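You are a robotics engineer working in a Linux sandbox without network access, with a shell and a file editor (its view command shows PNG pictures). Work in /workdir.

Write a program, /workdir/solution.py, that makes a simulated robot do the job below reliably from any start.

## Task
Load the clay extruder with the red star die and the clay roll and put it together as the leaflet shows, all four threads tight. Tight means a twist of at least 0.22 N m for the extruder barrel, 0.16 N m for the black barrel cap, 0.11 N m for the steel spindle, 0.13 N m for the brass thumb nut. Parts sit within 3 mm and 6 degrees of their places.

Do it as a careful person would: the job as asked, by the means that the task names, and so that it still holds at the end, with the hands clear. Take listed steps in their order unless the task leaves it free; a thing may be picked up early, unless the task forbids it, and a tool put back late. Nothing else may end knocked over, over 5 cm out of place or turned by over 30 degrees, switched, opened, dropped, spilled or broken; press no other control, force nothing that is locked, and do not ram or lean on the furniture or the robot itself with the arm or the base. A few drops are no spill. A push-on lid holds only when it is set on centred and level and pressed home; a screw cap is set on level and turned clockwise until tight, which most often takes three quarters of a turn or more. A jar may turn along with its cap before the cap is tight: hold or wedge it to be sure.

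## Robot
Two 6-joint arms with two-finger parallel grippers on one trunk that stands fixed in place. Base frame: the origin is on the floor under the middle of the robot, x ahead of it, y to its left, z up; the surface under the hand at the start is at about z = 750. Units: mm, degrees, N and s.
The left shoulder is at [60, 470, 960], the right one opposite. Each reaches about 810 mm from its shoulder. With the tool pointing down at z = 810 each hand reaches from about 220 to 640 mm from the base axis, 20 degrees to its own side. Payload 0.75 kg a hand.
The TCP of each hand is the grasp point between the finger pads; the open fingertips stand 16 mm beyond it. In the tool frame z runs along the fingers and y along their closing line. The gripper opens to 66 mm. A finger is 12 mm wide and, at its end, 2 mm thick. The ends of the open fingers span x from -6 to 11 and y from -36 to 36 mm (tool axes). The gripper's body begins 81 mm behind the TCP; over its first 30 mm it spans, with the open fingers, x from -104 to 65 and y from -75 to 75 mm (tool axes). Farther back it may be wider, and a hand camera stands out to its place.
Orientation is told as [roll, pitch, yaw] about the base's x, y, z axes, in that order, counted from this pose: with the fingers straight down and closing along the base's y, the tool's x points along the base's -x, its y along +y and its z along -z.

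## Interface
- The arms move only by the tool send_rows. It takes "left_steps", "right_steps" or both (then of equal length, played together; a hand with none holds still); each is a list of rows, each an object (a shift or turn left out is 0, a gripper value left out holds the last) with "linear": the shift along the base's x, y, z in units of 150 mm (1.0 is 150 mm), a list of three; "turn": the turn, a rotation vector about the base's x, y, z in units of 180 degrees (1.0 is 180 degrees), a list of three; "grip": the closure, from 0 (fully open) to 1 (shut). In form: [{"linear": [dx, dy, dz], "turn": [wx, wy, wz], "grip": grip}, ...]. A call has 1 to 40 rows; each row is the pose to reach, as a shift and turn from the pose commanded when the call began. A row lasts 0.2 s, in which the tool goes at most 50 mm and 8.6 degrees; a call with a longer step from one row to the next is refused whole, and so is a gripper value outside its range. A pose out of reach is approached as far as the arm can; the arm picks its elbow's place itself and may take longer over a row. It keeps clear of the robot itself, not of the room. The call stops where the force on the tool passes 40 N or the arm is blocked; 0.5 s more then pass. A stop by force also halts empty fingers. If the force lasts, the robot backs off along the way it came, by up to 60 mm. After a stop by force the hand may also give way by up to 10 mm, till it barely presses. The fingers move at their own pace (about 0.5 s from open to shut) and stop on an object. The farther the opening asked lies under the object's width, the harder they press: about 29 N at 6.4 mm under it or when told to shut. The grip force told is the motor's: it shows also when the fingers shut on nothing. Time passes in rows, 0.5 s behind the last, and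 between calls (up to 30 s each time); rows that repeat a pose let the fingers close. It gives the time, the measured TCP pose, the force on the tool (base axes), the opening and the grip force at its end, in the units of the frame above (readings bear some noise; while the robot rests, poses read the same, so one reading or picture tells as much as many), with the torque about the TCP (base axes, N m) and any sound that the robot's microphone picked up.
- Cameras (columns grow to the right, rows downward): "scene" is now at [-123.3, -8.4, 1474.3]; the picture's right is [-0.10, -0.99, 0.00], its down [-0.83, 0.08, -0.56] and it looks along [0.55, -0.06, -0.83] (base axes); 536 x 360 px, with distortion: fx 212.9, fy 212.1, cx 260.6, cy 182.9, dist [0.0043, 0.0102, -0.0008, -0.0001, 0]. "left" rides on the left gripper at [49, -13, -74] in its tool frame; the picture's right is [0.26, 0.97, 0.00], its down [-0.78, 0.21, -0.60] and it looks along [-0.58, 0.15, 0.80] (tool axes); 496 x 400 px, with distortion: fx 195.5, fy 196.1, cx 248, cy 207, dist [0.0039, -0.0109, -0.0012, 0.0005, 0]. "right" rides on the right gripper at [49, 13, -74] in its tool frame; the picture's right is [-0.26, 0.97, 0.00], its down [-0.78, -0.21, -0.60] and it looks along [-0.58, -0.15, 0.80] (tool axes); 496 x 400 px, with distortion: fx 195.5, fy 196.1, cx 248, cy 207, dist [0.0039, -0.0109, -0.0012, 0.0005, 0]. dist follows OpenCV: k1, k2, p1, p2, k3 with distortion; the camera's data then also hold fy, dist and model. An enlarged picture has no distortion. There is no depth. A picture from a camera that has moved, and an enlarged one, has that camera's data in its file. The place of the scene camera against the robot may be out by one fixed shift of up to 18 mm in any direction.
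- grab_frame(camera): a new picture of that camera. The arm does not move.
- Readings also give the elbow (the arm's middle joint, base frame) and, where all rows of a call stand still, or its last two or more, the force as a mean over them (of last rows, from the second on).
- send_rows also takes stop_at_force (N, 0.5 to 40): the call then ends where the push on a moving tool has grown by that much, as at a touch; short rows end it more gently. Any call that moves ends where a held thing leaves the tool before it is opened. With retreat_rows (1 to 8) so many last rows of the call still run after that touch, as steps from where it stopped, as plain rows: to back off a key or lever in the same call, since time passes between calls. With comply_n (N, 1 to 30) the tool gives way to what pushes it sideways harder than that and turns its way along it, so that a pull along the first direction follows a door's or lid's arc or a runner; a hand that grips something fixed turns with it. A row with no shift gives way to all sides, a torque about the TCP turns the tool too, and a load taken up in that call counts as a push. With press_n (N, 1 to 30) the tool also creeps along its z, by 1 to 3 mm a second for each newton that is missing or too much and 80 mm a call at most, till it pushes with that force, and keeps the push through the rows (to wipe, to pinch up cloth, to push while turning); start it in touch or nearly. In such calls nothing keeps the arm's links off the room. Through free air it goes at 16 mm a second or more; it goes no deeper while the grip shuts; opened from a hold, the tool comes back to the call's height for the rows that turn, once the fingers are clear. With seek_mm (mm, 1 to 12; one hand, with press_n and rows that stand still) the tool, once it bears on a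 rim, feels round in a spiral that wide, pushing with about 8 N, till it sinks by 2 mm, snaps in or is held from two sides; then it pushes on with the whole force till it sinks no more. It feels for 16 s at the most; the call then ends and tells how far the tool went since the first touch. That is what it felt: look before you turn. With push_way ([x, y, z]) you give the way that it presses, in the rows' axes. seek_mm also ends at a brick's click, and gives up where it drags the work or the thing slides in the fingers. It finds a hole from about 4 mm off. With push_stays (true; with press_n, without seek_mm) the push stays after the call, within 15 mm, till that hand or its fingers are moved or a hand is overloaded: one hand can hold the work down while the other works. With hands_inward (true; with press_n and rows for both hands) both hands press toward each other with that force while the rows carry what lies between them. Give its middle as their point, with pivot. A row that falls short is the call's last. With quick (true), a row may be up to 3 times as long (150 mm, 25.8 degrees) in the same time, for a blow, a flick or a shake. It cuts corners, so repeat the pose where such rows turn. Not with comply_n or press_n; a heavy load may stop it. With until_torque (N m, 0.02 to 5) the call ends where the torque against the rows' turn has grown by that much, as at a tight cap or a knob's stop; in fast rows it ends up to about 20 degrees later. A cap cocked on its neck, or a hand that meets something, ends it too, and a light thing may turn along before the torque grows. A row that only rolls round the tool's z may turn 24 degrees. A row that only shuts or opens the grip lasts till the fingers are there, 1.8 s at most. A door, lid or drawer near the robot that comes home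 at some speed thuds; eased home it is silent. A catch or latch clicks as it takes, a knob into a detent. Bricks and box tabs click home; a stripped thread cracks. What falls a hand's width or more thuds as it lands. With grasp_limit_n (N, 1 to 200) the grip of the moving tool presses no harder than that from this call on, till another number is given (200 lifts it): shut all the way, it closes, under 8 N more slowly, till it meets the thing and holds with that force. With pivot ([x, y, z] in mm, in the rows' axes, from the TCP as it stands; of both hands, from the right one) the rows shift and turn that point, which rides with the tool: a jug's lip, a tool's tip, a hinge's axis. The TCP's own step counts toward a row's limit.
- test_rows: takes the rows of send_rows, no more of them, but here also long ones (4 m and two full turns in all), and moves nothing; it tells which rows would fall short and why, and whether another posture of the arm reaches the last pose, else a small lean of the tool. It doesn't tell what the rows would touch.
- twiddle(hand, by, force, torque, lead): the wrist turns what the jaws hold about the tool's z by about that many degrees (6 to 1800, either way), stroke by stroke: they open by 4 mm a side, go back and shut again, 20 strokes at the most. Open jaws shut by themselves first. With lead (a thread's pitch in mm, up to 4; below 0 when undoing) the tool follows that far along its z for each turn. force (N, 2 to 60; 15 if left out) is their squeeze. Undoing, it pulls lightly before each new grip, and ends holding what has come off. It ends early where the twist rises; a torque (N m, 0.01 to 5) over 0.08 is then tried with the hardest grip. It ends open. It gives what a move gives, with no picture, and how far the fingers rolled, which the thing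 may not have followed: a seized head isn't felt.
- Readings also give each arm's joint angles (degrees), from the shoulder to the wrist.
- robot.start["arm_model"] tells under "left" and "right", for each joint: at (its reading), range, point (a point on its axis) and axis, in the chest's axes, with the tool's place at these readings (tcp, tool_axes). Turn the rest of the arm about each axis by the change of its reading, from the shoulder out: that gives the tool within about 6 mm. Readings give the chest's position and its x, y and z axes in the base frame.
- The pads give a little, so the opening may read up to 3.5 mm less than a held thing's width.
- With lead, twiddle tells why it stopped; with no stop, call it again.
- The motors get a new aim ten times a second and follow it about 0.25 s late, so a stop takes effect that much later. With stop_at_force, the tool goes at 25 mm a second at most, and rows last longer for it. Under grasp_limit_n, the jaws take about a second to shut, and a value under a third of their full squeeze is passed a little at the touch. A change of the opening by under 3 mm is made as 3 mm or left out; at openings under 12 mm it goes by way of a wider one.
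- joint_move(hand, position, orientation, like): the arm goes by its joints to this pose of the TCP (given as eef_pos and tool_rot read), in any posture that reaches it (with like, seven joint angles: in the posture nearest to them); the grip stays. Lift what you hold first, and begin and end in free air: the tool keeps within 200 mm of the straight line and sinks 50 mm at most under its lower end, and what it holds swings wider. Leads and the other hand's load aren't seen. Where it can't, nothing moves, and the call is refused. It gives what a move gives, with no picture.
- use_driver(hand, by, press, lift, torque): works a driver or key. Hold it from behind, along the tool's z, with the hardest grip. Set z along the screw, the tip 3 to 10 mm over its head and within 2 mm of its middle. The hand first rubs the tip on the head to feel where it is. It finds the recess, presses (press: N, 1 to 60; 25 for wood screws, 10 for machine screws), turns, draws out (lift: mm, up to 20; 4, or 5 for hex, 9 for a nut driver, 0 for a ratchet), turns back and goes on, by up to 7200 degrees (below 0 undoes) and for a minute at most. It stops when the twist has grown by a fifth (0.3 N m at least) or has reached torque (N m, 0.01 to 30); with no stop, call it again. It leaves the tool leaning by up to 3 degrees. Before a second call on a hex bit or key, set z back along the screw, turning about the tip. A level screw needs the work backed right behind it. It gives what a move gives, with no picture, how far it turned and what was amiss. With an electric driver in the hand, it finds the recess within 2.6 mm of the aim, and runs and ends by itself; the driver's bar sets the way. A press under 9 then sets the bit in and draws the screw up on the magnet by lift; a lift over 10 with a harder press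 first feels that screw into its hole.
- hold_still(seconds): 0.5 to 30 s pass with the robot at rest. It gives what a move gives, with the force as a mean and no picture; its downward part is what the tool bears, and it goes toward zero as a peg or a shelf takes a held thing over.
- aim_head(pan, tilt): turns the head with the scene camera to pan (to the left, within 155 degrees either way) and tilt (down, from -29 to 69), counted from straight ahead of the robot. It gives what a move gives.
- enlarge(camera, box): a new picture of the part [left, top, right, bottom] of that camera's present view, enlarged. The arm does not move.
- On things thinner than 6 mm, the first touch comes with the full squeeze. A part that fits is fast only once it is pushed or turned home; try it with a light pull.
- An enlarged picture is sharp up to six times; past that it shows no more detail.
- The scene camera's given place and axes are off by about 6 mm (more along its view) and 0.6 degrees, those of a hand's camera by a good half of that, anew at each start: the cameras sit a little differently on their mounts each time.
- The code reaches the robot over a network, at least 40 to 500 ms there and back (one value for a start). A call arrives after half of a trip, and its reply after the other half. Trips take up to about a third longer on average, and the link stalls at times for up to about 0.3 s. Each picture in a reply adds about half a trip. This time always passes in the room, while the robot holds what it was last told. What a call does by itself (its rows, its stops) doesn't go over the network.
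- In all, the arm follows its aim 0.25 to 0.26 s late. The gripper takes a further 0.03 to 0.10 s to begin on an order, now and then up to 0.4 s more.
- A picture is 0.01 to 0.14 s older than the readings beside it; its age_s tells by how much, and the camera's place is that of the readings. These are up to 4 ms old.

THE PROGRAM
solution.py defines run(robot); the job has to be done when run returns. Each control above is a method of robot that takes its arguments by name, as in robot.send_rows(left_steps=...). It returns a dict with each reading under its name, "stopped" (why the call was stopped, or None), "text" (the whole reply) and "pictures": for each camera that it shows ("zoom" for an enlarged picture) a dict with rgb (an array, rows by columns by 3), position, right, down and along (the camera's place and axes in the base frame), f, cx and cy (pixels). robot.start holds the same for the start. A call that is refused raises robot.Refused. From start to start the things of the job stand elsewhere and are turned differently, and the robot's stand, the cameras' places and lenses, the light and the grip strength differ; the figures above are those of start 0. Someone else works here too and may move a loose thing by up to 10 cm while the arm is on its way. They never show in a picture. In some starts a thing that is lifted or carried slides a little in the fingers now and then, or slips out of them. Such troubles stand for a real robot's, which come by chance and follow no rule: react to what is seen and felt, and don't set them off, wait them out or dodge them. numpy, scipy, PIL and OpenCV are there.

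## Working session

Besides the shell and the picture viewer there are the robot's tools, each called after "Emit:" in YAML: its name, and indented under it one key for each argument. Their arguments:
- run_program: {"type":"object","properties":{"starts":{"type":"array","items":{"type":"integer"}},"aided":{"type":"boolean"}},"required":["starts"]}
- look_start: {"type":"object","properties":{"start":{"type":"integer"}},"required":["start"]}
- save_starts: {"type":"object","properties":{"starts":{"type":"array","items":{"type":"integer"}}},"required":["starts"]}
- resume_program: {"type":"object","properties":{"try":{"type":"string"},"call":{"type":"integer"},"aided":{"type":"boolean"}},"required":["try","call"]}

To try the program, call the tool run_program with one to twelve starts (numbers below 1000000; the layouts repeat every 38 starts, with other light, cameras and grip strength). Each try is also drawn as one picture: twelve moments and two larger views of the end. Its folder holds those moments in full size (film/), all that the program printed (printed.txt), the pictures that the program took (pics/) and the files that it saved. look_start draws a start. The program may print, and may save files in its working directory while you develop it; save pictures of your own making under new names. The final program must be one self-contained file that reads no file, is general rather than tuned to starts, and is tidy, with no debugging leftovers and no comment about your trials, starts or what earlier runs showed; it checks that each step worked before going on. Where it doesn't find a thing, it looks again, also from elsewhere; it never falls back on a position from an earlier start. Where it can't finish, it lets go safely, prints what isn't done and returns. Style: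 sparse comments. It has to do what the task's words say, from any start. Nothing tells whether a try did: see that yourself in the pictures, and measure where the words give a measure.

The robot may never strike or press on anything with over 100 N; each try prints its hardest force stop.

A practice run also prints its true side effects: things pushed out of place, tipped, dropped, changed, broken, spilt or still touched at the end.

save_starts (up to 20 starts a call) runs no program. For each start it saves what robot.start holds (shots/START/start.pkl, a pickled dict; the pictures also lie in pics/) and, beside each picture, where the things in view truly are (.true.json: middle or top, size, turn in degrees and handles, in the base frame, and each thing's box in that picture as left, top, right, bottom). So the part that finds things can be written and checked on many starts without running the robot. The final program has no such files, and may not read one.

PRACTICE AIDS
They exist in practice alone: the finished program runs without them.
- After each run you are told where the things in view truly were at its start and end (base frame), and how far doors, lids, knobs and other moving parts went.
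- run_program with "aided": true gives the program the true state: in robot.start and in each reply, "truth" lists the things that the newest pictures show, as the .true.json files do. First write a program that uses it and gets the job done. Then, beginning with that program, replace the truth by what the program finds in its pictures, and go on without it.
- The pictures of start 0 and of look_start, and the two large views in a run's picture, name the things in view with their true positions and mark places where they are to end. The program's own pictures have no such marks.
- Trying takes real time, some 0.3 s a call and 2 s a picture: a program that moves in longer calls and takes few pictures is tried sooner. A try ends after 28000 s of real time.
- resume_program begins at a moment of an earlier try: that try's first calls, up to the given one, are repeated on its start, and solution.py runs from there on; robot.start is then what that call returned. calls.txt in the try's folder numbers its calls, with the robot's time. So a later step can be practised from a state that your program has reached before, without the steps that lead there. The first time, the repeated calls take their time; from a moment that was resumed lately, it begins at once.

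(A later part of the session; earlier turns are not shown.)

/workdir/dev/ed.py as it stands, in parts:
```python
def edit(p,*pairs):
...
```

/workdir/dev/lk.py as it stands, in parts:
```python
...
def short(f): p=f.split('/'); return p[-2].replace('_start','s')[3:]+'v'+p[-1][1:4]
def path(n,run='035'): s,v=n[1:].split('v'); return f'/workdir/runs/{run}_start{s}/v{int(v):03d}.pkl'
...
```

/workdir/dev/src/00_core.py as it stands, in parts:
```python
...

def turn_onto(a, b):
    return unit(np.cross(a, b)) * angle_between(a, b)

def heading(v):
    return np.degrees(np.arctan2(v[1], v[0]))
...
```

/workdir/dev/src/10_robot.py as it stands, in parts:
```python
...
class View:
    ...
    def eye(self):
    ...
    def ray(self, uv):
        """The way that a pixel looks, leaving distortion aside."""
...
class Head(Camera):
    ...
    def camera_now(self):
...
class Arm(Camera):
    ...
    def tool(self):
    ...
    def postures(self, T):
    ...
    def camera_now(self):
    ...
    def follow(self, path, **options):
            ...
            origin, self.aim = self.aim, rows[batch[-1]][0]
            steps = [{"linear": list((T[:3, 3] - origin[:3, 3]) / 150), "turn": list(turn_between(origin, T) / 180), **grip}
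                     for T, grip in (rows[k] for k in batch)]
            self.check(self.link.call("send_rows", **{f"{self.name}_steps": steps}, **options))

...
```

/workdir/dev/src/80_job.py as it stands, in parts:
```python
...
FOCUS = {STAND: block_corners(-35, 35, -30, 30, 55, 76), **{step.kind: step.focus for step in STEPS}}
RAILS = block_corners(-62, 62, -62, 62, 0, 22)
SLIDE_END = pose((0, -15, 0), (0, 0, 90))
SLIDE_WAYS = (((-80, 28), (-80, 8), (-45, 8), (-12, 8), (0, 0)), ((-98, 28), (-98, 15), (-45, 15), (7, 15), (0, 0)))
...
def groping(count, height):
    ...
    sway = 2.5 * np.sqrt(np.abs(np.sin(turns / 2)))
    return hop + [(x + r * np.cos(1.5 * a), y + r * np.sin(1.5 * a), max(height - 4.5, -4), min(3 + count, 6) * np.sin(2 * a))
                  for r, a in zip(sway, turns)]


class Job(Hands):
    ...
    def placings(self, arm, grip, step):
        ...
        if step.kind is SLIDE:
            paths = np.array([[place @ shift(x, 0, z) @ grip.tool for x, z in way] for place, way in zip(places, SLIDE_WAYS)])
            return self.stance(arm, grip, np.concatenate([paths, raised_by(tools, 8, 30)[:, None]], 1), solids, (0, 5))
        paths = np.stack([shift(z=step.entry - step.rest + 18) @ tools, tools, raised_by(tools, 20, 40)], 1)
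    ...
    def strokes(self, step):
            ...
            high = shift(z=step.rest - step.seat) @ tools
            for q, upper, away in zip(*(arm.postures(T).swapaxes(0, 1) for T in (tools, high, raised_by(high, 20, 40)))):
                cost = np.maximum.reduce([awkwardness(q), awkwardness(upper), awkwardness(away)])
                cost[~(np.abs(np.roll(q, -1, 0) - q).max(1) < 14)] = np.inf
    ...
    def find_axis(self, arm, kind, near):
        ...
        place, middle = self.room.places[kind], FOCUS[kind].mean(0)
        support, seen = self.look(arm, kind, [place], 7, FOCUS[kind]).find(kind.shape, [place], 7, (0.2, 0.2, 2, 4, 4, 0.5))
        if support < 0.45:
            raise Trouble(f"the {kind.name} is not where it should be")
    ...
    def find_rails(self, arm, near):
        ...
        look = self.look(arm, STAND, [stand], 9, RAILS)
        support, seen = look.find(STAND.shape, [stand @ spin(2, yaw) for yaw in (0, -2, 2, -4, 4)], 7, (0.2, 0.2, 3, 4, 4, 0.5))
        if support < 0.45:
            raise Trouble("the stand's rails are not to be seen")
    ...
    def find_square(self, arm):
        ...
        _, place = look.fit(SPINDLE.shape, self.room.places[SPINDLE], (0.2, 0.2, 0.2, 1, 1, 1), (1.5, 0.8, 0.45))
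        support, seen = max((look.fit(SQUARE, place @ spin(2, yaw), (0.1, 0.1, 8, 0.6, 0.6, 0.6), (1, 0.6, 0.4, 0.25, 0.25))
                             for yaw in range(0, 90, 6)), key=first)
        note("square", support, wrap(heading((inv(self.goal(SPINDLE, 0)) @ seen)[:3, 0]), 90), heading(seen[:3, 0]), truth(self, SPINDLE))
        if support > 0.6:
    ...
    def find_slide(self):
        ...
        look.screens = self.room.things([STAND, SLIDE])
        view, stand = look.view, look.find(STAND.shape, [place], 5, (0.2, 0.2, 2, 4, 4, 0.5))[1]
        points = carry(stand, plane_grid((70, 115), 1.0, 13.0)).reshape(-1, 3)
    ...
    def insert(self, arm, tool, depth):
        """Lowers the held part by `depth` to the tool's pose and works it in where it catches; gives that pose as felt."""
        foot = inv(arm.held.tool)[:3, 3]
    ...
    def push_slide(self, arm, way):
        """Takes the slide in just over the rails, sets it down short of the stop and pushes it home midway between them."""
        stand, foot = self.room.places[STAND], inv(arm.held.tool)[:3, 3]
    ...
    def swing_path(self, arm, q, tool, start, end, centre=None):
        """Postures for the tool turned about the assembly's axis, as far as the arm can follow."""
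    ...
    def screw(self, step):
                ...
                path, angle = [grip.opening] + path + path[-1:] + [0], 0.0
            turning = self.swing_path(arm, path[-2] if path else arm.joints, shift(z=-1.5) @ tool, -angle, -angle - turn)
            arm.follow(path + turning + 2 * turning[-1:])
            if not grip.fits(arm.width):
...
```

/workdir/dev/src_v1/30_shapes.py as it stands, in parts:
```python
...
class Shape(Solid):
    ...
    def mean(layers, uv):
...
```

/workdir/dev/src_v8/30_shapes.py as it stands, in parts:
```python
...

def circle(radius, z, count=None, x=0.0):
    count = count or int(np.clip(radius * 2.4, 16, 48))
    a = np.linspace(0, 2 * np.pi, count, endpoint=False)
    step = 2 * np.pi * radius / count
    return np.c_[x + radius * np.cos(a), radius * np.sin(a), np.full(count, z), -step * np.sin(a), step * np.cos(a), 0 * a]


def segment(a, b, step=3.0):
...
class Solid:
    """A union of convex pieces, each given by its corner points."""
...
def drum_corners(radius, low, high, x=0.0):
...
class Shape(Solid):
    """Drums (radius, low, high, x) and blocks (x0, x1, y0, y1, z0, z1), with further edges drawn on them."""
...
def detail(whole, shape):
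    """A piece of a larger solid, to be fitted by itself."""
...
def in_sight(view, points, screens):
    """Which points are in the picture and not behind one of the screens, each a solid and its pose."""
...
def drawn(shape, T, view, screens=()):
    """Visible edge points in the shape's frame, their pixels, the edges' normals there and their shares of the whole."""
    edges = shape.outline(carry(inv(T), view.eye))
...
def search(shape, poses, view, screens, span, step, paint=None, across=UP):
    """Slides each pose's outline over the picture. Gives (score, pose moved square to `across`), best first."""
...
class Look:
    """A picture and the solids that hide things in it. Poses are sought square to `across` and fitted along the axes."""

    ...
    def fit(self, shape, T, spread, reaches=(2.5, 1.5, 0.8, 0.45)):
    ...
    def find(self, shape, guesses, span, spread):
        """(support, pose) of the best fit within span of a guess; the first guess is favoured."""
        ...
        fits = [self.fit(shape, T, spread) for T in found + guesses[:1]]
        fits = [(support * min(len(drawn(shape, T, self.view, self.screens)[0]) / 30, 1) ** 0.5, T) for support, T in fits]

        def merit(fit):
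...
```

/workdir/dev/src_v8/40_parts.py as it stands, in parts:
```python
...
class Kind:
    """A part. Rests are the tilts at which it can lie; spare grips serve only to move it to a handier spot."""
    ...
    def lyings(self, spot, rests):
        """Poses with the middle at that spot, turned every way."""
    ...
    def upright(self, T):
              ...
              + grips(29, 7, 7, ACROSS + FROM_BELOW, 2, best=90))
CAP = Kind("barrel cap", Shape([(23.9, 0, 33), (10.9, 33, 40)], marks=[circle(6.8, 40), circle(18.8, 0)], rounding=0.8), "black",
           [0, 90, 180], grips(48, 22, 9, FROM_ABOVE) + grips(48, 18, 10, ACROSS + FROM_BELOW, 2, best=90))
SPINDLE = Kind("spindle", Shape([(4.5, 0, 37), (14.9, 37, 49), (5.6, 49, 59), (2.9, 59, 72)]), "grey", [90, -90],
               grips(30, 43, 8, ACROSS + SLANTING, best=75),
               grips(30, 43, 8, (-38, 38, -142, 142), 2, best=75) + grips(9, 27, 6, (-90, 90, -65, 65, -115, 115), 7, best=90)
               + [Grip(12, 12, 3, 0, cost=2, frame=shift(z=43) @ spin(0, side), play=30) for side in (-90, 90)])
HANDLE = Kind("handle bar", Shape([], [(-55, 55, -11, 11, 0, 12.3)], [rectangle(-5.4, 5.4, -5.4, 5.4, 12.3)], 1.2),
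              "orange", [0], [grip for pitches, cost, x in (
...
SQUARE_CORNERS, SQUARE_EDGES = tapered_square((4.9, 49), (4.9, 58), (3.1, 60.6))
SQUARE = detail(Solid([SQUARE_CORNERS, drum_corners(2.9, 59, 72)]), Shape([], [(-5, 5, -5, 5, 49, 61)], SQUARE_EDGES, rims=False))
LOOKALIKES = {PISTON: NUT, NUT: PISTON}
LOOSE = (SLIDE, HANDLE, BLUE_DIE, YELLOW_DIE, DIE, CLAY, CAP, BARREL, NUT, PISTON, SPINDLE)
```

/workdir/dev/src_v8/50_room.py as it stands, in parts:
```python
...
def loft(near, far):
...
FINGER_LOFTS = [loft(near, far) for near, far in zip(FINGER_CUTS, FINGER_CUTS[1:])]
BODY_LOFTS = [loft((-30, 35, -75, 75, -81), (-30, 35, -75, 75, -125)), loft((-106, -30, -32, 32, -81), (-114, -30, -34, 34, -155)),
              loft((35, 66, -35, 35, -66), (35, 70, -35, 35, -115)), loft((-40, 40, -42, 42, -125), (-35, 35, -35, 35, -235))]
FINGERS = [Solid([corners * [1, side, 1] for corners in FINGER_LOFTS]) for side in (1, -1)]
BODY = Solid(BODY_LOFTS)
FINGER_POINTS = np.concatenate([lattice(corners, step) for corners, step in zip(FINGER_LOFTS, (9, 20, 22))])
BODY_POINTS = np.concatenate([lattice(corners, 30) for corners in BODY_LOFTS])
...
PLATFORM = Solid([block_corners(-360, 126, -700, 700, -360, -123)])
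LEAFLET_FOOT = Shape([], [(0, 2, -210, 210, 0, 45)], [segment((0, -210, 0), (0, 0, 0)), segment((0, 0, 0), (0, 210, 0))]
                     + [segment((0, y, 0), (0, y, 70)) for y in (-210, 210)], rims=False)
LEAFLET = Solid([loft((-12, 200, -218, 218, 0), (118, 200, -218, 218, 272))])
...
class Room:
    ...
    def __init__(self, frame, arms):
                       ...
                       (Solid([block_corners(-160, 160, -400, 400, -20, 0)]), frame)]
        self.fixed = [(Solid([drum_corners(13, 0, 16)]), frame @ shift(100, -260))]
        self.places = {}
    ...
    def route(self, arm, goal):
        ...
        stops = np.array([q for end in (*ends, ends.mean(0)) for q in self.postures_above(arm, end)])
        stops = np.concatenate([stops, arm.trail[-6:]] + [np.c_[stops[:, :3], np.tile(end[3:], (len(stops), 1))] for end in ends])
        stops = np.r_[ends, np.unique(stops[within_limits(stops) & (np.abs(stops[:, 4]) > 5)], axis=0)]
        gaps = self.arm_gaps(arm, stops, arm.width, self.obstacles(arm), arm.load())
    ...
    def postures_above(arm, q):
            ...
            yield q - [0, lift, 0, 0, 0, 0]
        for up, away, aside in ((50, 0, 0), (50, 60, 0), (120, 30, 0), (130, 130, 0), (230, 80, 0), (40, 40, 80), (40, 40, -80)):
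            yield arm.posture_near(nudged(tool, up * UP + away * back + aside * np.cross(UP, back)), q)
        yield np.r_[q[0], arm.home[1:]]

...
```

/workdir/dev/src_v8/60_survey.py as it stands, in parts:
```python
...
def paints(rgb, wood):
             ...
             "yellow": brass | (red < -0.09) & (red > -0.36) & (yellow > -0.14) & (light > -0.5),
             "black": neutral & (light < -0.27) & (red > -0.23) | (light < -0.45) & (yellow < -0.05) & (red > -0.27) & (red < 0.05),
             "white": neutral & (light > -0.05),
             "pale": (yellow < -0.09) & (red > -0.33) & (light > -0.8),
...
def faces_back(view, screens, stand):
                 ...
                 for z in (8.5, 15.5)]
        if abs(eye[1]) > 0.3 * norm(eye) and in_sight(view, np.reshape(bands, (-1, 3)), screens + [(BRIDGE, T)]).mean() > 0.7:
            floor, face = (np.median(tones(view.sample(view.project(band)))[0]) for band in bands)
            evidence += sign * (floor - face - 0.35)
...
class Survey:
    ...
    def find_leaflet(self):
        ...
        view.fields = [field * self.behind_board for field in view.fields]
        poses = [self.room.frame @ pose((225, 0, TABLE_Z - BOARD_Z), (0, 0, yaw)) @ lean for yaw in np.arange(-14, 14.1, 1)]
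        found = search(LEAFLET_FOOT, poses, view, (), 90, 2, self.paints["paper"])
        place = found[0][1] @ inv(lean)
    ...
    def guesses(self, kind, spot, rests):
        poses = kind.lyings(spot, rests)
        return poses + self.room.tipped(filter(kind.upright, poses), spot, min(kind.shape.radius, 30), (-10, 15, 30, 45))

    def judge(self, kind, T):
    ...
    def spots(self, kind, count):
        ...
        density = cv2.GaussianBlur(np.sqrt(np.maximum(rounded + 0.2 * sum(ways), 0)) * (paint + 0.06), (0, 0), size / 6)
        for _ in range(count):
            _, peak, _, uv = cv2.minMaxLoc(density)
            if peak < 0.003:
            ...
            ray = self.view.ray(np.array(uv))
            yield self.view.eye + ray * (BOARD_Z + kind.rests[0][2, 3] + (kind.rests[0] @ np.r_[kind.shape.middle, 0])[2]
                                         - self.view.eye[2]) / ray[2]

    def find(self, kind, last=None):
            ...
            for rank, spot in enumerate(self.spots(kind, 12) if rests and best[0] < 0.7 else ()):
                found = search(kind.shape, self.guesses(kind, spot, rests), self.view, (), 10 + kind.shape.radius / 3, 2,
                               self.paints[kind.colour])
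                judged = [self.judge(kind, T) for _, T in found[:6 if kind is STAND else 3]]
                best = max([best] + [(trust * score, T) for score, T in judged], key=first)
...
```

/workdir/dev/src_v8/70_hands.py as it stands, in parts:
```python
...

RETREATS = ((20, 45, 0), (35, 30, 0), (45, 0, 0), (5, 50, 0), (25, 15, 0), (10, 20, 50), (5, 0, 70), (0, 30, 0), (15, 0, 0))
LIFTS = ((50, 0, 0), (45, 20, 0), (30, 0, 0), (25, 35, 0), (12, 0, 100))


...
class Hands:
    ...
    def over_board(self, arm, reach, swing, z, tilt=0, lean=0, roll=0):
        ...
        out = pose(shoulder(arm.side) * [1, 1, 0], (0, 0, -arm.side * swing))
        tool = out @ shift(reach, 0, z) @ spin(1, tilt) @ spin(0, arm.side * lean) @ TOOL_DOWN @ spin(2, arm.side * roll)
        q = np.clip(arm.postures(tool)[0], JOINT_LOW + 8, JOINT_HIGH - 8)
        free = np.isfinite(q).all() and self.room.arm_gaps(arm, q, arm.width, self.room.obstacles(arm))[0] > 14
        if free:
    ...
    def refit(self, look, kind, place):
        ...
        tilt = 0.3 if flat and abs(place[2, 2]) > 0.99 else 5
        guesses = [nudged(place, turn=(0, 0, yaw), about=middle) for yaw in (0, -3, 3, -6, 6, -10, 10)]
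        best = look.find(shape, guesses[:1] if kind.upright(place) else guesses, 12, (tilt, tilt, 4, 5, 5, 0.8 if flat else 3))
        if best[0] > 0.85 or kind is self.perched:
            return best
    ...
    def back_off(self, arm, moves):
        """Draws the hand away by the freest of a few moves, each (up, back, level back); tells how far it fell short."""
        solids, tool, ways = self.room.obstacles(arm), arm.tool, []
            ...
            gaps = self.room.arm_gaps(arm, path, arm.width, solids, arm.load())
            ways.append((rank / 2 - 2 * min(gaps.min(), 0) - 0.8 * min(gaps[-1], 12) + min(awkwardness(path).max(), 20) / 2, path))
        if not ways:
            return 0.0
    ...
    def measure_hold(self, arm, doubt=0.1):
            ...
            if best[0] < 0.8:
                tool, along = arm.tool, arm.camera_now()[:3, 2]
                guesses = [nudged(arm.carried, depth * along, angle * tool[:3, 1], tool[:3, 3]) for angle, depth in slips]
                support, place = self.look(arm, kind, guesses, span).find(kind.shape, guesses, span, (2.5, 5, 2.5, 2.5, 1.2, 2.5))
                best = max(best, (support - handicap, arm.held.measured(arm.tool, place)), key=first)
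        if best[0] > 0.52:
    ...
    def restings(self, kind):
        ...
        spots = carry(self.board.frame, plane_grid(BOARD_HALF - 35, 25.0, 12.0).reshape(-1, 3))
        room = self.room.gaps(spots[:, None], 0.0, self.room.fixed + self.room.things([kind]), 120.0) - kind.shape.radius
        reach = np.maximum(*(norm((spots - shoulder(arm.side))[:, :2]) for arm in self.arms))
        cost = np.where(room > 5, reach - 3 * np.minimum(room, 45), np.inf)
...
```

```bash
cd /workdir/dev; python3 - <<'E'
from ed import edit
edit('10_robot.py',("""            steps = [{"linear": list((T[:3, 3] - origin[:3, 3]) / 150), "turn": list(turn_between(origin, T) / 180), **grip}
                     for T, grip in (rows[k] for k in batch)]
""","""            steps = [{"linear": list((T - origin)[:3, 3] / 150), "turn": list(turn_between(origin, T) / 180), **grip}
                     for T, grip in (rows[k] for k in batch)]
"""))
edit('30_shapes.py',("""    step = 2 * np.pi * radius / count
    return np.c_[x + radius * np.cos(a), radius * np.sin(a), np.full(count, z), -step * np.sin(a), step * np.cos(a), 0 * a]
""","""    cos, sin, step = np.cos(a), np.sin(a), 2 * np.pi * radius / count
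    return np.c_[x + radius * cos, radius * sin, np.full(count, z), -step * sin, step * cos, np.zeros(count)]
"""),
("def circle(radius, z, count=None, x=0.0):\n","def circle(radius, z, count=None, x=0.0):\n    \"\"\"An edge as rows of a point and the step to the next one.\"\"\"\n"),
("Visible edge points in the shape's frame, their pixels, the edges' normals there and their shares of the whole.","Visible edge points in the shape's frame, their pixels, the normals there and their shares of the whole."),
("A picture and the solids that hide things in it. Poses are sought square to `across` and fitted along the axes.","A picture and the solids that hide things in it. Poses are sought square to `across`, fitted along `axes`."),
("""        fits = [(support * min(len(drawn(shape, T, self.view, self.screens)[0]) / 30, 1) ** 0.5, T) for support, T in fits]
""","""        counts = [len(drawn(shape, T, self.view, self.screens)[0]) for _, T in fits]
        fits = [(support * min(count / 30, 1) ** 0.5, T) for (support, T), count in zip(fits, counts)]
"""))
edit('40_parts.py',("""CAP = Kind("barrel cap", Shape([(23.9, 0, 33), (10.9, 33, 40)], marks=[circle(6.8, 40), circle(18.8, 0)], rounding=0.8), "black",
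           [0, 90, 180], grips""","""CAP = Kind("barrel cap", Shape([(23.9, 0, 33), (10.9, 33, 40)], [], [circle(6.8, 40), circle(18.8, 0)], 0.8), "black",
           [0, 90, 180], grips"""),
("""               grips(30, 43, 8, (-38, 38, -142, 142), 2, best=75) + grips(9, 27, 6, (-90, 90, -65, 65, -115, 115), 7, best=90)
""","""               grips(30, 43, 8, (-38, 38, -142, 142), 2, best=75)
               + grips(9, 27, 6, (-90, 90, -65, 65, -115, 115), 7, best=90)
"""),
("""SQUARE = detail(Solid([SQUARE_CORNERS, drum_corners(2.9, 59, 72)]), Shape([], [(-5, 5, -5, 5, 49, 61)], SQUARE_EDGES, rims=False))
""","""SQUARE = detail(Solid([SQUARE_CORNERS, drum_corners(2.9, 59, 72)]),
                Shape([], [(-5, 5, -5, 5, 49, 61)], SQUARE_EDGES, rims=False))
"""))
edit('50_room.py',(("BODY_LOFTS = [","FINGERS = "),"""BODY_LOFTS = [loft((-30, 35, -75, 75, -81), (-30, 35, -75, 75, -125)),
              loft((-106, -30, -32, 32, -81), (-114, -30, -34, 34, -155)),
              loft((35, 66, -35, 35, -66), (35, 70, -35, 35, -115)),
              loft((-40, 40, -42, 42, -125), (-35, 35, -35, 35, -235))]
"""),
("""        stops = np.concatenate([stops, arm.trail[-6:]] + [np.c_[stops[:, :3], np.tile(end[3:], (len(stops), 1))] for end in ends])
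""","""        wrists_kept = [np.c_[stops[:, :3], np.tile(end[3:], (len(stops), 1))] for end in ends]
        stops = np.concatenate([stops, arm.trail[-6:], *wrists_kept])
"""),
("""        for up, away, aside in ((50, 0, 0), (50, 60, 0), (120, 30, 0), (130, 130, 0), (230, 80, 0), (40, 40, 80), (40, 40, -80)):
""","""        for up, away, aside in ((50, 0, 0), (50, 60, 0), (120, 30, 0), (130, 130, 0), (230, 80, 0),
                                (40, 40, 80), (40, 40, -80)):
"""),
("""        self.fixed = [(Solid([drum_corners(13, 0, 16)]), frame @ shift(100, -260))]""","""        self.fixed = [(BOARD_SOCKET, frame @ shift(100, -260))]"""),
("LEAFLET_FOOT = Shape([], [(0, 2, -210, 210, 0, 45)], [segment((0, -210, 0), (0, 0, 0)), segment((0, 0, 0), (0, 210, 0))]\n                     + [segment((0, y, 0), (0, y, 70)) for y in (-210, 210)], rims=False)",
"""BOARD_SOCKET = Solid([drum_corners(13, 0, 16)])
LEAFLET_FOOT = Shape([], [(0, 2, -210, 210, 0, 45)],
                     [segment((0, y, 0), end) for y in (-210, 210) for end in ((0, 0, 0), (0, y, 70))], rims=False)"""))
edit('60_survey.py',("""             "black": neutral & (light < -0.27) & (red > -0.23) | (light < -0.45) & (yellow < -0.05) & (red > -0.27) & (red < 0.05),
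""","""             "black": dark | neutral & (light < -0.27) & (red > -0.23),
"""),
("""    masks = {"green\"""","""    dark = (light < -0.45) & (yellow < -0.05) & (red > -0.27) & (red < 0.05)
    masks = {"green\""""),
("""        if abs(eye[1]) > 0.3 * norm(eye) and in_sight(view, np.reshape(bands, (-1, 3)), screens + [(BRIDGE, T)]).mean() > 0.7:
""","""        free = in_sight(view, np.reshape(bands, (-1, 3)), screens + [(BRIDGE, T)])
        if abs(eye[1]) > 0.3 * norm(eye) and free.mean() > 0.7:
"""),
("""        poses = [self.room.frame @ pose((225, 0, TABLE_Z - BOARD_Z), (0, 0, yaw)) @ lean for yaw in np.arange(-14, 14.1, 1)]
""","""        poses = [self.room.frame @ pose((225, 0, TABLE_Z - BOARD_Z), (0, 0, yaw)) @ lean for yaw in range(-14, 15)]
"""),
("""        poses = kind.lyings(spot, rests)
        return poses + self.room.tipped(filter(kind.upright, poses), spot, min(kind.shape.radius, 30), (-10, 15, 30, 45))
""","""        poses, within = kind.lyings(spot, rests), min(kind.shape.radius, 30)
        return poses + self.room.tipped(filter(kind.upright, poses), spot, within, (-10, 15, 30, 45))
"""),
("""            yield self.view.eye + ray * (BOARD_Z + kind.rests[0][2, 3] + (kind.rests[0] @ np.r_[kind.shape.middle, 0])[2]
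                                         - self.view.eye[2]) / ray[2]
""","""            yield self.view.eye + ray * (height - self.view.eye[2]) / ray[2]
"""),
("""        for _ in range(count):
            _, peak""","""        height = BOARD_Z + carry(kind.rests[0], kind.shape.middle)[2]
        for _ in range(count):
            _, peak"""),
("""                found = search(kind.shape, self.guesses(kind, spot, rests), self.view, (), 10 + kind.shape.radius / 3, 2,
                               self.paints[kind.colour])
""","""                found = search(kind.shape, self.guesses(kind, spot, rests), self.view, (),
                               10 + kind.shape.radius / 3, 2, self.paints[kind.colour])
"""))
edit('70_hands.py',("""RETREATS = ((20, 45, 0), (35, 30, 0), (45, 0, 0), (5, 50, 0), (25, 15, 0), (10, 20, 50), (5, 0, 70), (0, 30, 0), (15, 0, 0))
""","""RETREATS = ((20, 45, 0), (35, 30, 0), (45, 0, 0), (5, 50, 0), (25, 15, 0), (10, 20, 50), (5, 0, 70), (0, 30, 0),
            (15, 0, 0))
"""),
("""        tool = out @ shift(reach, 0, z) @ spin(1, tilt) @ spin(0, arm.side * lean) @ TOOL_DOWN @ spin(2, arm.side * roll)
        q = np.clip(arm.postures(tool)[0], JOINT_LOW + 8, JOINT_HIGH - 8)
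""","""        turn = spin(1, tilt) @ spin(0, arm.side * lean) @ TOOL_DOWN @ spin(2, arm.side * roll)
        q = np.clip(arm.postures(out @ shift(reach, 0, z) @ turn)[0], JOINT_LOW + 8, JOINT_HIGH - 8)
"""),
("""        guesses = [nudged(place, turn=(0, 0, yaw), about=middle) for yaw in (0, -3, 3, -6, 6, -10, 10)]
        best = look.find(shape, guesses[:1] if kind.upright(place) else guesses, 12, (tilt, tilt, 4, 5, 5, 0.8 if flat else 3))
""","""        yaws = (0,) if kind.upright(place) else (0, -3, 3, -6, 6, -10, 10)
        guesses = [nudged(place, turn=(0, 0, yaw), about=middle) for yaw in yaws]
        best = look.find(shape, guesses, 12, (tilt, tilt, 4, 5, 5, 0.8 if flat else 3))
"""),
("Draws the hand away by the freest of a few moves, each (up, back, level back); tells how far it fell short.","Draws the hand away by the freest of the moves (up, back, level back); tells how far it fell short."),
("""            ways.append((rank / 2 - 2 * min(gaps.min(), 0) - 0.8 * min(gaps[-1], 12) + min(awkwardness(path).max(), 20) / 2, path))
""","""            crowding = -2 * min(gaps.min(), 0) - 0.8 * min(gaps[-1], 12)
            ways.append((rank / 2 + crowding + min(awkwardness(path).max(), 20) / 2, path))
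"""),
("""                tool, along = arm.tool, arm.camera_now()[:3, 2]
                guesses = [nudged(arm.carried, depth * along, angle * tool[:3, 1], tool[:3, 3]) for angle, depth in slips]
                support, place = self.look(arm, kind, guesses, span).find(kind.shape, guesses, span, (2.5, 5, 2.5, 2.5, 1.2, 2.5))
""","""                along, closing, pads = arm.camera_now()[:3, 2], arm.tool[:3, 1], arm.tool[:3, 3]
                guesses = [nudged(arm.carried, depth * along, angle * closing, pads) for angle, depth in slips]
                look = self.look(arm, kind, guesses, span)
                support, place = look.find(kind.shape, guesses, span, (2.5, 5, 2.5, 2.5, 1.2, 2.5))
"""),
("""        room = self.room.gaps(spots[:, None], 0.0, self.room.fixed + self.room.things([kind]), 120.0) - kind.shape.radius
""","""        room = self.room.gaps(spots[:, None], kind.shape.radius, self.room.fixed + self.room.things([kind]), 120.0)
"""))
edit('80_job.py',("""    return hop + [(x + r * np.cos(1.5 * a), y + r * np.sin(1.5 * a), max(height - 4.5, -4), min(3 + count, 6) * np.sin(2 * a))
                  for r, a in zip(sway, turns)]
""","""    z, twist = max(height - 4.5, -4), min(3 + count, 6)
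    return hop + [(x + r * np.cos(1.5 * a), y + r * np.sin(1.5 * a), z, twist * np.sin(2 * a))
                  for r, a in zip(sway, turns)]
"""),
("""            paths = np.array([[place @ shift(x, 0, z) @ grip.tool for x, z in way] for place, way in zip(places, SLIDE_WAYS)])
""","""            paths = np.array([[T @ shift(x, 0, z) @ grip.tool for x, z in way] for T, way in zip(places, SLIDE_WAYS)])
"""),
("""            for q, upper, away in zip(*(arm.postures(T).swapaxes(0, 1) for T in (tools, high, raised_by(high, 20, 40)))):
""","""            postures = [arm.postures(T).swapaxes(0, 1) for T in (tools, high, raised_by(high, 20, 40))]
            for q, upper, away in zip(*postures):
"""),
("""        support, seen = self.look(arm, kind, [place], 7, FOCUS[kind]).find(kind.shape, [place], 7, (0.2, 0.2, 2, 4, 4, 0.5))
""","""        support, seen = self.look(arm, kind, [place], 7, FOCUS[kind]).find(kind.shape, [place], 7, STANDING)
"""),
("""        support, seen = look.find(STAND.shape, [stand @ spin(2, yaw) for yaw in (0, -2, 2, -4, 4)], 7, (0.2, 0.2, 3, 4, 4, 0.5))
""","""        support, seen = look.find(STAND.shape, [stand @ spin(2, yaw) for yaw in (0, -2, 2, -4, 4)], 7, STANDING)
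"""),
("look.find(STAND.shape, [place], 5, (0.2, 0.2, 2, 4, 4, 0.5))[1]","look.find(STAND.shape, [place], 5, STANDING)[1]"),
("RAILS = block_corners","STANDING = (0.2, 0.2, 2.5, 4, 4, 0.5)\nRAILS = block_corners"),
("""        support, seen = max((look.fit(SQUARE, place @ spin(2, yaw), (0.1, 0.1, 8, 0.6, 0.6, 0.6), (1, 0.6, 0.4, 0.25, 0.25))
                             for yaw in range(0, 90, 6)), key=first)
""","""        fits = [look.fit(SQUARE, place @ spin(2, yaw), (0.1, 0.1, 8, 0.6, 0.6, 0.6), (1, 0.6, 0.4, 0.25, 0.25))
                for yaw in range(0, 90, 6)]
        support, seen = max(fits, key=first)
"""),
("Lowers the held part by `depth` to the tool's pose and works it in where it catches; gives that pose as felt.","Lowers the held part by `depth` to the tool's pose, groping where it catches; gives that pose as felt."),
("Takes the slide in just over the rails, sets it down short of the stop and pushes it home midway between them.","Takes the slide in just over the rails, sets it down and pushes it to the stop midway between them."),
("""            turning = self.swing_path(arm, path[-2] if path else arm.joints, shift(z=-1.5) @ tool, -angle, -angle - turn)
""","""            q = path[-2] if path else arm.joints
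            turning = self.swing_path(arm, q, shift(z=-1.5) @ tool, -angle, -angle - turn)
"""))
E
python3 build.py --final; awk 'length>120' ../solution.py; python3 - <<'E'
import ast,re,collections
s=open('/workdir/solution.py').read()
names=collections.Counter(re.findall(r'[A-Za-z_]\w*',s))
t=ast.parse(s)
for n in ast.walk(t):
    if isinstance(n,(ast.FunctionDef,ast.ClassDef)) and names[n.name]<2: print('unused',n.name)
    if isinstance(n,ast.Assign):
        for x in ast.walk(n):
            if isinstance(x,ast.Name) and isinstance(x.ctx,ast.Store) and names[x.id]<2: print('unused var',x.id)
    if isinstance(n,ast.FunctionDef):
        st={x.id for x in ast.walk(n) if isinstance(x,ast.Name) and isinstance(x.ctx,ast.Store)}|{a.arg for a in n.args.args}
        ld={x.id for x in ast.walk(n) if isinstance(x,ast.Name) and isinstance(x.ctx,ast.Load)}
        for v in st-ld-{'_','self'}: print('local unused',n.name,v)
E
```

```text
unused turn_onto
```

```bash
cd /workdir/dev; grep -n "turn_onto" *.py | grep -v "^t[0-9]\|^exp\|^lib" | head -3; python3 - <<'E'
from ed import edit
edit('00_core.py',(("def turn_onto","def heading"),""))
E
python3 build.py hooks.py dev.py t15.py; Q=1 ./par.sh ksim.py "[0,7,11,13]" | cut -c1-200; rm -f s0??.pkl v0??_survey.jpg
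```

```text
0 (500,30,y-90) sw66 23s
7 (477,-37,y77) sw63 20s
11 (442,-337,y-169) sw72 45s
13 (514,102,y-73) sw76 32s
```

Emit:
run_program:
  starts: [83,89,81,93]
  aided: true

```text
start 83: the program ran to its end; ended at 1447 s after 865 calls; force stops 0; side effects: none; picture: runs/040_start83/film.png
truly, at the start (base frame, mm): extruder stand middle [477.0, -37.0, 797.0], turned 77.0 degrees; red star die middle [397.0, 293.0, 769.0], turned -37.0 degrees; red clay roll middle [557.0, 253.0, 788.0], turned -156.0 degrees; brass piston middle [315.0, 140.0, 772.0], turned 31.0 degrees; orange handle bar middle [303.0, -239.0, 766.0], turned -104.0 degrees; white catch slide middle [467.0, 196.0, 768.0], turned 94.0 degrees; extruder barrel middle [408.0, 380.0, 783.0], turned 118.0 degrees; black barrel cap middle [553.0, -291.0, 780.0], turned 174.0 degrees; steel spindle middle [537.0, -173.0, 775.0], turned 115.0 degrees; brass thumb nut middle [387.0, -188.0, 766.0], turned -34.0 degrees; blue round die middle [335.0, 196.0, 769.0], turned -89.0 degrees; extruder ware board middle [432.0, 37.0, 763.0], turned -89.0 degrees; yellow square die middle [333.0, 346.0, 769.0], turned -89.0 degrees; extruder leaflet middle [731.0, 47.0, 883.0], turned -96.0 degrees
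truly, at the end (base frame, mm): extruder stand middle [477.0, -36.0, 797.0], turned 76.0 degrees; red star die middle [477.0, -36.0, 835.0], turned 163.0 degrees; red clay roll middle [476.0, -36.0, 872.0], turned -102.0 degrees; orange handle bar middle [477.0, -36.0, 979.0], turned 61.0 degrees; white catch slide middle [491.0, -40.0, 780.0], turned -103.0 degrees; extruder barrel middle [477.0, -36.0, 868.0], turned -17.0 degrees; black barrel cap middle [477.0, -36.0, 923.0], turned -156.0 degrees; steel spindle middle [477.0, -36.0, 960.0], turned -122.0 degrees; brass thumb nut middle [477.0, -36.0, 991.0], turned -159.0 degrees; yellow square die middle [328.0, 347.0, 769.0], turned -90.0 degrees; blue round die middle [335.0, 196.0, 769.0], turned -89.0 degrees
Setback: the left arm: stopped in row 7 (left hand): the held thing left the tool; the commanded pose is now the measured one.
The extruder is loaded and put together.

start 89: the program ran to its end; ended at 1294 s after 961 calls; force stops 0; side effects: none; picture: runs/040_start89/film.png
truly, at the start (base frame, mm): extruder stand middle [514.0, 102.0, 797.0], turned -73.0 degrees; red star die middle [445.0, 347.0, 769.0], turned -68.0 degrees; red clay roll middle [457.0, -95.0, 788.0], turned 14.0 degrees; brass piston middle [340.0, 249.0, 772.0], turned -41.0 degrees; orange handle bar middle [437.0, -291.0, 766.0], turned 162.0 degrees; white catch slide middle [360.0, -40.0, 768.0], turned -94.0 degrees; extruder barrel middle [516.0, 365.0, 783.0], turned 100.0 degrees; black barrel cap middle [388.0, -127.0, 780.0], turned 175.0 degrees; steel spindle middle [584.0, -287.0, 775.0], turned -19.0 degrees; brass thumb nut middle [475.0, -157.0, 766.0], turned -70.0 degrees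; blue round die middle [345.0, 190.0, 769.0], turned -90.0 degrees; yellow square die middle [345.0, 340.0, 769.0], turned -90.0 degrees; extruder ware board middle [440.0, 30.0, 763.0], turned -90.0 degrees; extruder leaflet middle [737.0, 69.0, 883.0], turned -91.0 degrees
truly, at the end (base frame, mm): extruder stand middle [515.0, 101.0, 797.0], turned -74.0 degrees; orange handle bar middle [515.0, 101.0, 979.0], turned -10.0 degrees; white catch slide middle [500.0, 95.0, 780.0], turned 107.0 degrees; extruder barrel middle [515.0, 101.0, 868.0], turned 170.0 degrees; black barrel cap middle [515.0, 101.0, 923.0], turned -168.0 degrees; steel spindle middle [515.0, 101.0, 960.0], turned -104.0 degrees; brass thumb nut middle [515.0, 101.0, 991.0], turned -44.0 degrees; yellow square die middle [345.0, 340.0, 769.0], turned -90.0 degrees; blue round die middle [345.0, 190.0, 769.0], turned -90.0 degrees
Setback: the left arm: stopped in row 6 (left hand): the held thing left the tool; the commanded pose is now the measured one.
The extruder is loaded and put together.

start 81: the program ran to its end; ended at 1273 s after 903 calls; force stops 0; side effects: none; picture: runs/040_start81/film.png
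truly, at the start (base frame, mm): extruder stand middle [550.0, 30.0, 797.0], turned -90.0 degrees; red star die middle [571.0, 341.0, 769.0], turned 173.0 degrees; red clay roll middle [569.0, 245.0, 788.0], turned 35.0 degrees; brass piston middle [312.0, 298.0, 762.0], turned -83.0 degrees; orange handle bar middle [445.0, -92.0, 766.0], turned 11.0 degrees; white catch slide middle [341.0, -156.0, 768.0], turned 176.0 degrees; extruder barrel middle [511.0, 173.0, 783.0], turned 40.0 degrees; black barrel cap middle [571.0, -160.0, 780.0], turned -22.0 degrees; steel spindle middle [510.0, -296.0, 775.0], turned -49.0 degrees; brass thumb nut middle [438.0, -194.0, 766.0], turned 144.0 degrees; blue round die middle [395.0, 190.0, 769.0], turned -90.0 degrees; yellow square die middle [395.0, 340.0, 769.0], turned -90.0 degrees; extruder ware board middle [490.0, 30.0, 763.0], turned -90.0 degrees
truly, at the end (base frame, mm): extruder stand middle [551.0, 30.0, 797.0], turned -91.0 degrees; orange handle bar middle [552.0, 30.0, 979.0], turned 179.0 degrees; white catch slide middle [537.0, 29.0, 780.0], turned -91.0 degrees; extruder barrel middle [551.0, 30.0, 868.0], turned 147.0 degrees; black barrel cap middle [551.0, 30.0, 923.0], turned -62.0 degrees; steel spindle middle [551.0, 30.0, 960.0], turned -90.0 degrees; brass thumb nut middle [551.0, 30.0, 991.0], turned 161.0 degrees; yellow square die middle [396.0, 340.0, 769.0], turned -90.0 degrees; blue round die middle [396.0, 190.0, 769.0], turned -90.0 degrees
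Setback: the catch slide is not where it was.
The extruder is loaded and put together.

start 93: the program ran to its end; ended at 1280 s after 824 calls; force stops 0; side effects: none; picture: runs/040_start93/film.png
truly, at the start (base frame, mm): extruder stand middle [500.0, 80.0, 797.0], turned -90.0 degrees; red star die middle [452.0, 241.0, 769.0], turned -73.0 degrees; red clay roll middle [542.0, 339.0, 788.0], turned 52.0 degrees; brass piston middle [382.0, 176.0, 772.0], turned 1.0 degrees; orange handle bar middle [312.0, -198.0, 766.0], turned 9.0 degrees; white catch slide middle [310.0, -59.0, 768.0], turned 14.0 degrees; extruder barrel middle [555.0, 247.0, 783.0], turned 10.0 degrees; black barrel cap middle [472.0, -94.0, 780.0], turned 104.0 degrees; steel spindle middle [501.0, -179.0, 775.0], turned -104.0 degrees; brass thumb nut middle [450.0, -216.0, 766.0], turned 69.0 degrees; blue round die middle [345.0, 240.0, 769.0], turned -90.0 degrees; extruder ware board middle [440.0, 80.0, 763.0], turned -90.0 degrees; yellow square die middle [345.0, 390.0, 769.0], turned -90.0 degrees
truly, at the end (base frame, mm): extruder stand middle [498.0, 82.0, 797.0], turned -91.0 degrees; orange handle bar middle [498.0, 82.0, 979.0], turned -132.0 degrees; white catch slide middle [484.0, 81.0, 780.0], turned 89.0 degrees; extruder barrel middle [498.0, 82.0, 868.0], turned 179.0 degrees; black barrel cap middle [498.0, 82.0, 923.0], turned -165.0 degrees; steel spindle middle [498.0, 82.0, 960.0], turned 140.0 degrees; brass thumb nut middle [498.0, 82.0, 991.0], turned 97.0 degrees; yellow square die middle [345.0, 390.0, 769.0], turned -90.0 degrees; blue round die middle [345.0, 240.0, 769.0], turned -90.0 degrees
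The extruder is loaded and put together.
```

```bash
cd /workdir/dev; python3 /tmp/sl.py 040; ./sum.sh 040; grep -h -E " slide [0-9]" ../runs/040_start{89,81}/log.txt | cut -c1-130; grep -B8 -A14 TROUBLE ../runs/040_start83/log.txt | cut -c1-170
```

```text
est [ 1.2 -1.7  2.2  2.2]
true [ 1.2 -0.7  1.4  1.2]
head [ 1. -1. -0.  1.]
along [-14.  -14.5 -16.1 -14. ]
[  1.    0.8   0.2 -15.7 -14.7] [1.6 0.9 0.8 5.2 0.9] [1.  1.  0.8] 1.742398624466121
== 040_start81 The extruder is loaded and put together.
804|1187 TROUBLE the catch slide is not where it was fetch/pick/sight Trouble
== 040_start83 The extruder is loaded and put together.
164|234 TROUBLE the left arm: stopped in row 7 (left hand): the held thing left the tool fetch/pick/lift/b
== 040_start89 The extruder is loaded and put together.
321|395 TROUBLE the left arm: stopped in row 6 (left hand): the held thing left the tool fetch/pick/lift/b
== 040_start93 The extruder is loaded and put together.
811|1143 absent catch slide 0.0
819|1143 plan catch slide 13.81 5.24 right 0 [-0.  0. 20.] [311. -78. 780.]
823|1156 look v96 catch slide 0.97 [-0.   0.2 -0.1] [ 3.6  0.1 -0.4]
831|1165 look v97 catch slide 1.0 [-0.  -0.5 -0.1] [0.3 0.5 0.4]
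834|1168 look v98 catch slide 1.0 [-0.2  0.4  0.1] [-0.2 -0.1  0.1]
848|1178 plan catch slide 8.06 5.24 left -52 [-53.46   0.    21.74] None
858|1194 look v101 catch slide 0.7 [-0.1  2.1  0.4] [ 3.5  5.2 -2.7]
858|1194 look v101 catch slide 0.76 wide [ 3.4  2.3 -1.4]
867|1204 look v102 catch slide 0.54 [-0.3 -0.1  0.5] [-0.4  1.3  0.3]
869|1206 look v103 catch slide 0.76 wide [-2.6 -8.6  1.8]
878|1214 look v104 catch slide 0.75 [-2.2  8.7 -0.6] [ -2.3   0.3 -11.7]
880|1216 look v105 catch slide 0.84 wide [ -3.4  -0.1 -17.5]
888|1226 slide 4 3.1 [ -0.26 -24.02   9.66] [-4.9 10.5  3.7] T(-30,-8) z14-37 yaw110 tilt4
890|1229 slide 8 7.05 [  0.01 -20.11   9.32] [-5.9 10.5  4.8] T(-27,-7) z13-37 yaw110 tilt4
892|1231 slide 12 10.15 [ -0.55 -16.93   9.27] [-4.3  7.4  4.3] T(-24,-6) z13-37 yaw110 tilt4
894|1234 slide 16 15.37 [  0.21 -11.71   9.13] [-3.6  7.4  4.3] T(-19,-5) z13-37 yaw110 tilt4
896|1236 slide 20 19.07 [ 1.62 -7.99 10.13] [-2.7  2.5  3. ] T(-15,-5) z14-38 yaw110 tilt4
898|1239 slide 24 22.51 [ 0.67 -4.61  9.91] [-3.1  4.  -0.9] T(-12,-3) z14-37 yaw110 tilt4
900|1241 slide 28 27.37 [ 0.35  0.34 10.36] [-4.7  5.1  3.6] T(-7,-1) z14-38 yaw109 tilt4
902|1244 slide 32 30.84 [-0.92  3.81 10.65] [-3.7  4.8  3.6] T(-4,1) z14-38 yaw110 tilt4
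905|1246 look v106 catch slide 0.87 [0.2 0.  0.3] [ 0.4 -0.1  0.2]
914|1255 look v107 catch slide 0.85 [-0.7  0.1 -0.8] [-0.6 -1.9  4.4]
922|1266 slide 4 2.12 [  1.71 -24.92  11.18] [-4.5  9.7  6.2] T(-31,-8) z10-34 yaw110 tilt4
924|1268 slide 8 6.63 [  1.27 -20.37  11.82] [-5.1 10.3  5.2] T(-26,-6) z11-35 yaw110 tilt4
926|1270 slide 12 7.34 [  1.68 -19.63  11.84] [-5.7  8.3  5.9] T(-25,-6) z11-35 yaw110 tilt5
928|1273 slide 16 8.88 [  2.23 -18.02  12.29] [-6.   3.7  5.2] T(-24,-7) z11-36 yaw109 tilt5
930|1275 slide 20 15.58 [  0.7  -11.39  12.72] [-7.9 10.8  7.3] T(-18,-3) z11-36 yaw110 tilt5
932|1278 slide 24 16.83 [  2.21 -10.04  13.08] [-6.8  5.1  5.9] T(-16,-4) z11-37 yaw109 tilt5
935|1280 look v108 catch slide 0.93 [0.  1.  1.1] [-1.1  1.5 -2.7]
952|1290 inspect catch slide 0.9904675 [-2.  0.  0.] 1.5 T(-15,-6) z12-28 yaw107 tilt0
788|1170 absent catch slide 0.0065095625
796|1170 plan catch slide 9.58 5.55 left -40 [-51.84   0.    22.91] None
804|1187 look v90 catch slide 0.11 [-0.1  0.4  0.4] [-0.4 -0.2  0.1]
804|1187 look v90 catch slide 0.16 wide [ 0.6 -0.   0.2]
824|1194 plan catch slide 8.46 5.55 left -52 [-53.46   0.    21.74] None
833|1210 look v94 catch slide 0.81 [-0.  1. -2.] [-2.2 -1.6  0.3]
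833|1210 look v94 catch slide 0.91 wide [-0.7 -1.8  0.1]
846|1226 look v95 catch slide 0.78 [-0.2  0.1  0.2] [ 0.6 -0.7  1.6]
848|1227 look v96 catch slide 0.91 wide [0.2 0.4 1.7]
853|1233 look v97 catch slide 0.8 [-0.2 -0.2  0.3] [ 1.1  0.4 -0.3]
855|1234 look v98 catch slide 0.95 wide [-0.2  0.2  0. ]
866|1248 slide 4 3.71 [  1.11 -23.15  12.55] [-6.8 12.   6.1] T(-22,-1) z12-28 yaw-91 tilt0
868|1250 slide 8 7.14 [  0.87 -19.75  12.38] [-6.5  9.4  4.7] T(-19,-1) z12-28 yaw-91 tilt0
870|1253 slide 12 10.14 [  1.2  -16.75  12.38] [-6.7  6.3  4.6] T(-16,-1) z12-28 yaw-91 tilt0
872|1255 slide 16 12.03 [  1.06 -14.86  12.26] [-10.6  12.2   6.8] T(-14,-1) z12-28 yaw-91 tilt0
874|1258 slide 20 12.46 [  1.17 -14.51  11.85] [-17.1  18.6  10.7] T(-14,-1) z12-28 yaw-91 tilt0
877|1260 look v99 catch slide 0.83 [-0.   0.3 -0.3] [ 0.5  0.  -0.1]
894|1269 inspect catch slide 0.99593824 [ 0. -1. -0.] -1.5 T(-14,-1) z12-28 yaw-91 tilt0
150|201 plan barrel 5.01 3.14 left -90 [-6.   0.  52.5] None
154|220 look v12 barrel 0.86 [ 0.  -0.7 -0.5] [-9.3 -4.8  0.6]
157|223 look v13 barrel 0.88 [-0.2  0.   0.4] [-0.1 -0.3  0.4]
159|226    settle [-2.85 -1.01 -1.31] [ 0.26  0.    1.11  0.23 -1.53 -0.21] [ 0.11  0.04  0.75  0.1  -1.38 -0.3 ] [ 0.    0.    0.01  0.   -0.05  0.  ]
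160|227    settle [-2.06 -1.   -0.62] [ 0.    0.    0.    0.28  0.63 -0.07] [ 0.05 -0.03  0.09  0.21  0.73  0.06] [ 0.05  0.    0.12  0.04 -0.09  0.03]
162|230    settle [-1.02 -0.61 -1.66] [ 0.16  0.    0.65  0.18 -1.1  -0.18] [ 0.24  0.07  0.54  0.01 -1.2  -0.06] [ 0.05  0.    0.12  0.06 -0.12  0.03]
163|232 shut 35.5 29.3
   # 164 send_rows stopped: stopped in row 7 (left hand): the held thing left the tool; the commanded pose is now the measured one
164|234 TROUBLE the left arm: stopped in row 7 (left hand): the held thing left the tool; the commanded pose is now the measured one fetch/pick/lift/back_off/follow/check
survey sta0.90 nut1.25 pis1.25 rol1.23 die1.21 cap1.17 bar1.17 sli0.95 spi0.87[5] die0.84 bar1.03 sta0.91 nut1.25 pis1.25 rol1.23 die1.21 cap1.17 bar1.15 die1.08 bar1.04 
185|244 plan barrel 5.79 3.14 left -90 [-6.   0.  74.5] None
189|263 look v16 barrel 0.84 [-0.4  0.5  0.3] [0.6 0.6 0.2]
189|263 look v16 barrel 0.84 wide [0.6 0.6 0.3]
191|267    settle [-2.22  0.3  -1.33] [ 0.04  0.    1.03  0.2  -1.53 -0.23] [ 0.01  0.02  0.93  0.18 -1.66 -0.14] [ 0.01  0.    0.07  0.06 -0.04 -0.  ]
193|269    settle [-0.3   1.   -1.12] [-0.14  0.    0.43  0.1  -0.78 -0.3 ] [-0.03  0.1   0.46  0.04 -0.93 -0.08] [ 0.01  0.    0.1   0.06 -0.   -0.03]
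194|271 shut 35.5 29.0
195|273 lift 2.92
198|276 look v17 barrel 0.91 [-0.3  0.   0.7] [0.4 0.1 0.6]
209|290 look v18 red star die 0.79 [ 0.  -0.1 -0. ] [ 2.5 -1.   0.1]
209|290 placing 1.6 [ 50.01  46.06  92.22   0.79 -48.69  -1.37]
213|296 look v19 barrel 0.8 [ 0.2 -0.1 -0. ] [-0.2 -0.3 -0.1]
213|296 short 0.0
215|299    settle [ 1.56 -1.04 -0.41] [ 0.02  0.77 -0.31  0.24 -1.3  -0.26] [-0.    0.78 -0.06 -0.3  -0.61  0.04] [-0.  0.  0.  0.  0. -0.]
```

```bash
cd /workdir/runs/040_start89; python3 ../../dev/mont.py 4 0.7 v101_*.jpg v102_*.jpg v103_*.jpg v104_*.jpg v105_*.jpg v106_*.jpg v107_*.jpg v108_*.jpg; sed -n '/^848|/,$p' log.txt | grep -v "slide [0-9]\|settle" | cut -c1-200
```

```text
852|1186 look v100 stand 0.69 [-0.  -0.   0.6] [-0.5  2.   0.2]
852|1186 stop 1.1167872
863|1200 shut 53.1 32.8
864|1202 lift 0.82
869|1206 placing 1.7 [ 72.19  47.82  81.78 -57.24  68.09 122.27]
880|1216 short 0.0
885|1223 over [-0.31 -0.76  8.37] [-0.22 -0.07 -0.17]
886|1224 down 0 [-0.7  -1.09  0.41] [-0.05  0.27 -0.03] [-4.9 10.9  5.1]
906|1246 rest [22.78  0.56 -1.12] 0.16 T(0,1) z14-38 yaw110 tilt4
910|1252 placing 1.78 [ 74.35  50.91  80.96 -64.66  73.33 128.98]
914|1255 short 0.0
919|1262 over [-0.24 -0.1   6.16] [-0.14  0.71 -0.22]
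920|1263 down 0 [ 0.07 -0.92 -0.6 ] [ 0.11  0.13 -0.14] [-3.3  8.4  5. ]
936|1280 rest [ 4.1  -0.36 -1.78] 0.61 T(-16,-4) z11-36 yaw110 tilt5
survey sta0.76 die1.25 die1.19
951|1290 look v110 stand 0.84 [0.  0.  0.2] [2.  0.3 0.3]
952|1290 SAVED slide
961|1290 END T(0,-1) z66-84 yaw43 tilt0 T(0,0) z62-155 yaw170 tilt0 T(0,-1) z84-140 yaw40 tilt0 T(0,0) z140-164 yaw123 tilt0 T(0,0) z143-183 yaw-168 tilt0 T(0,0) z165-236 yaw-104 tilt0 T(0,0) z213-225
```

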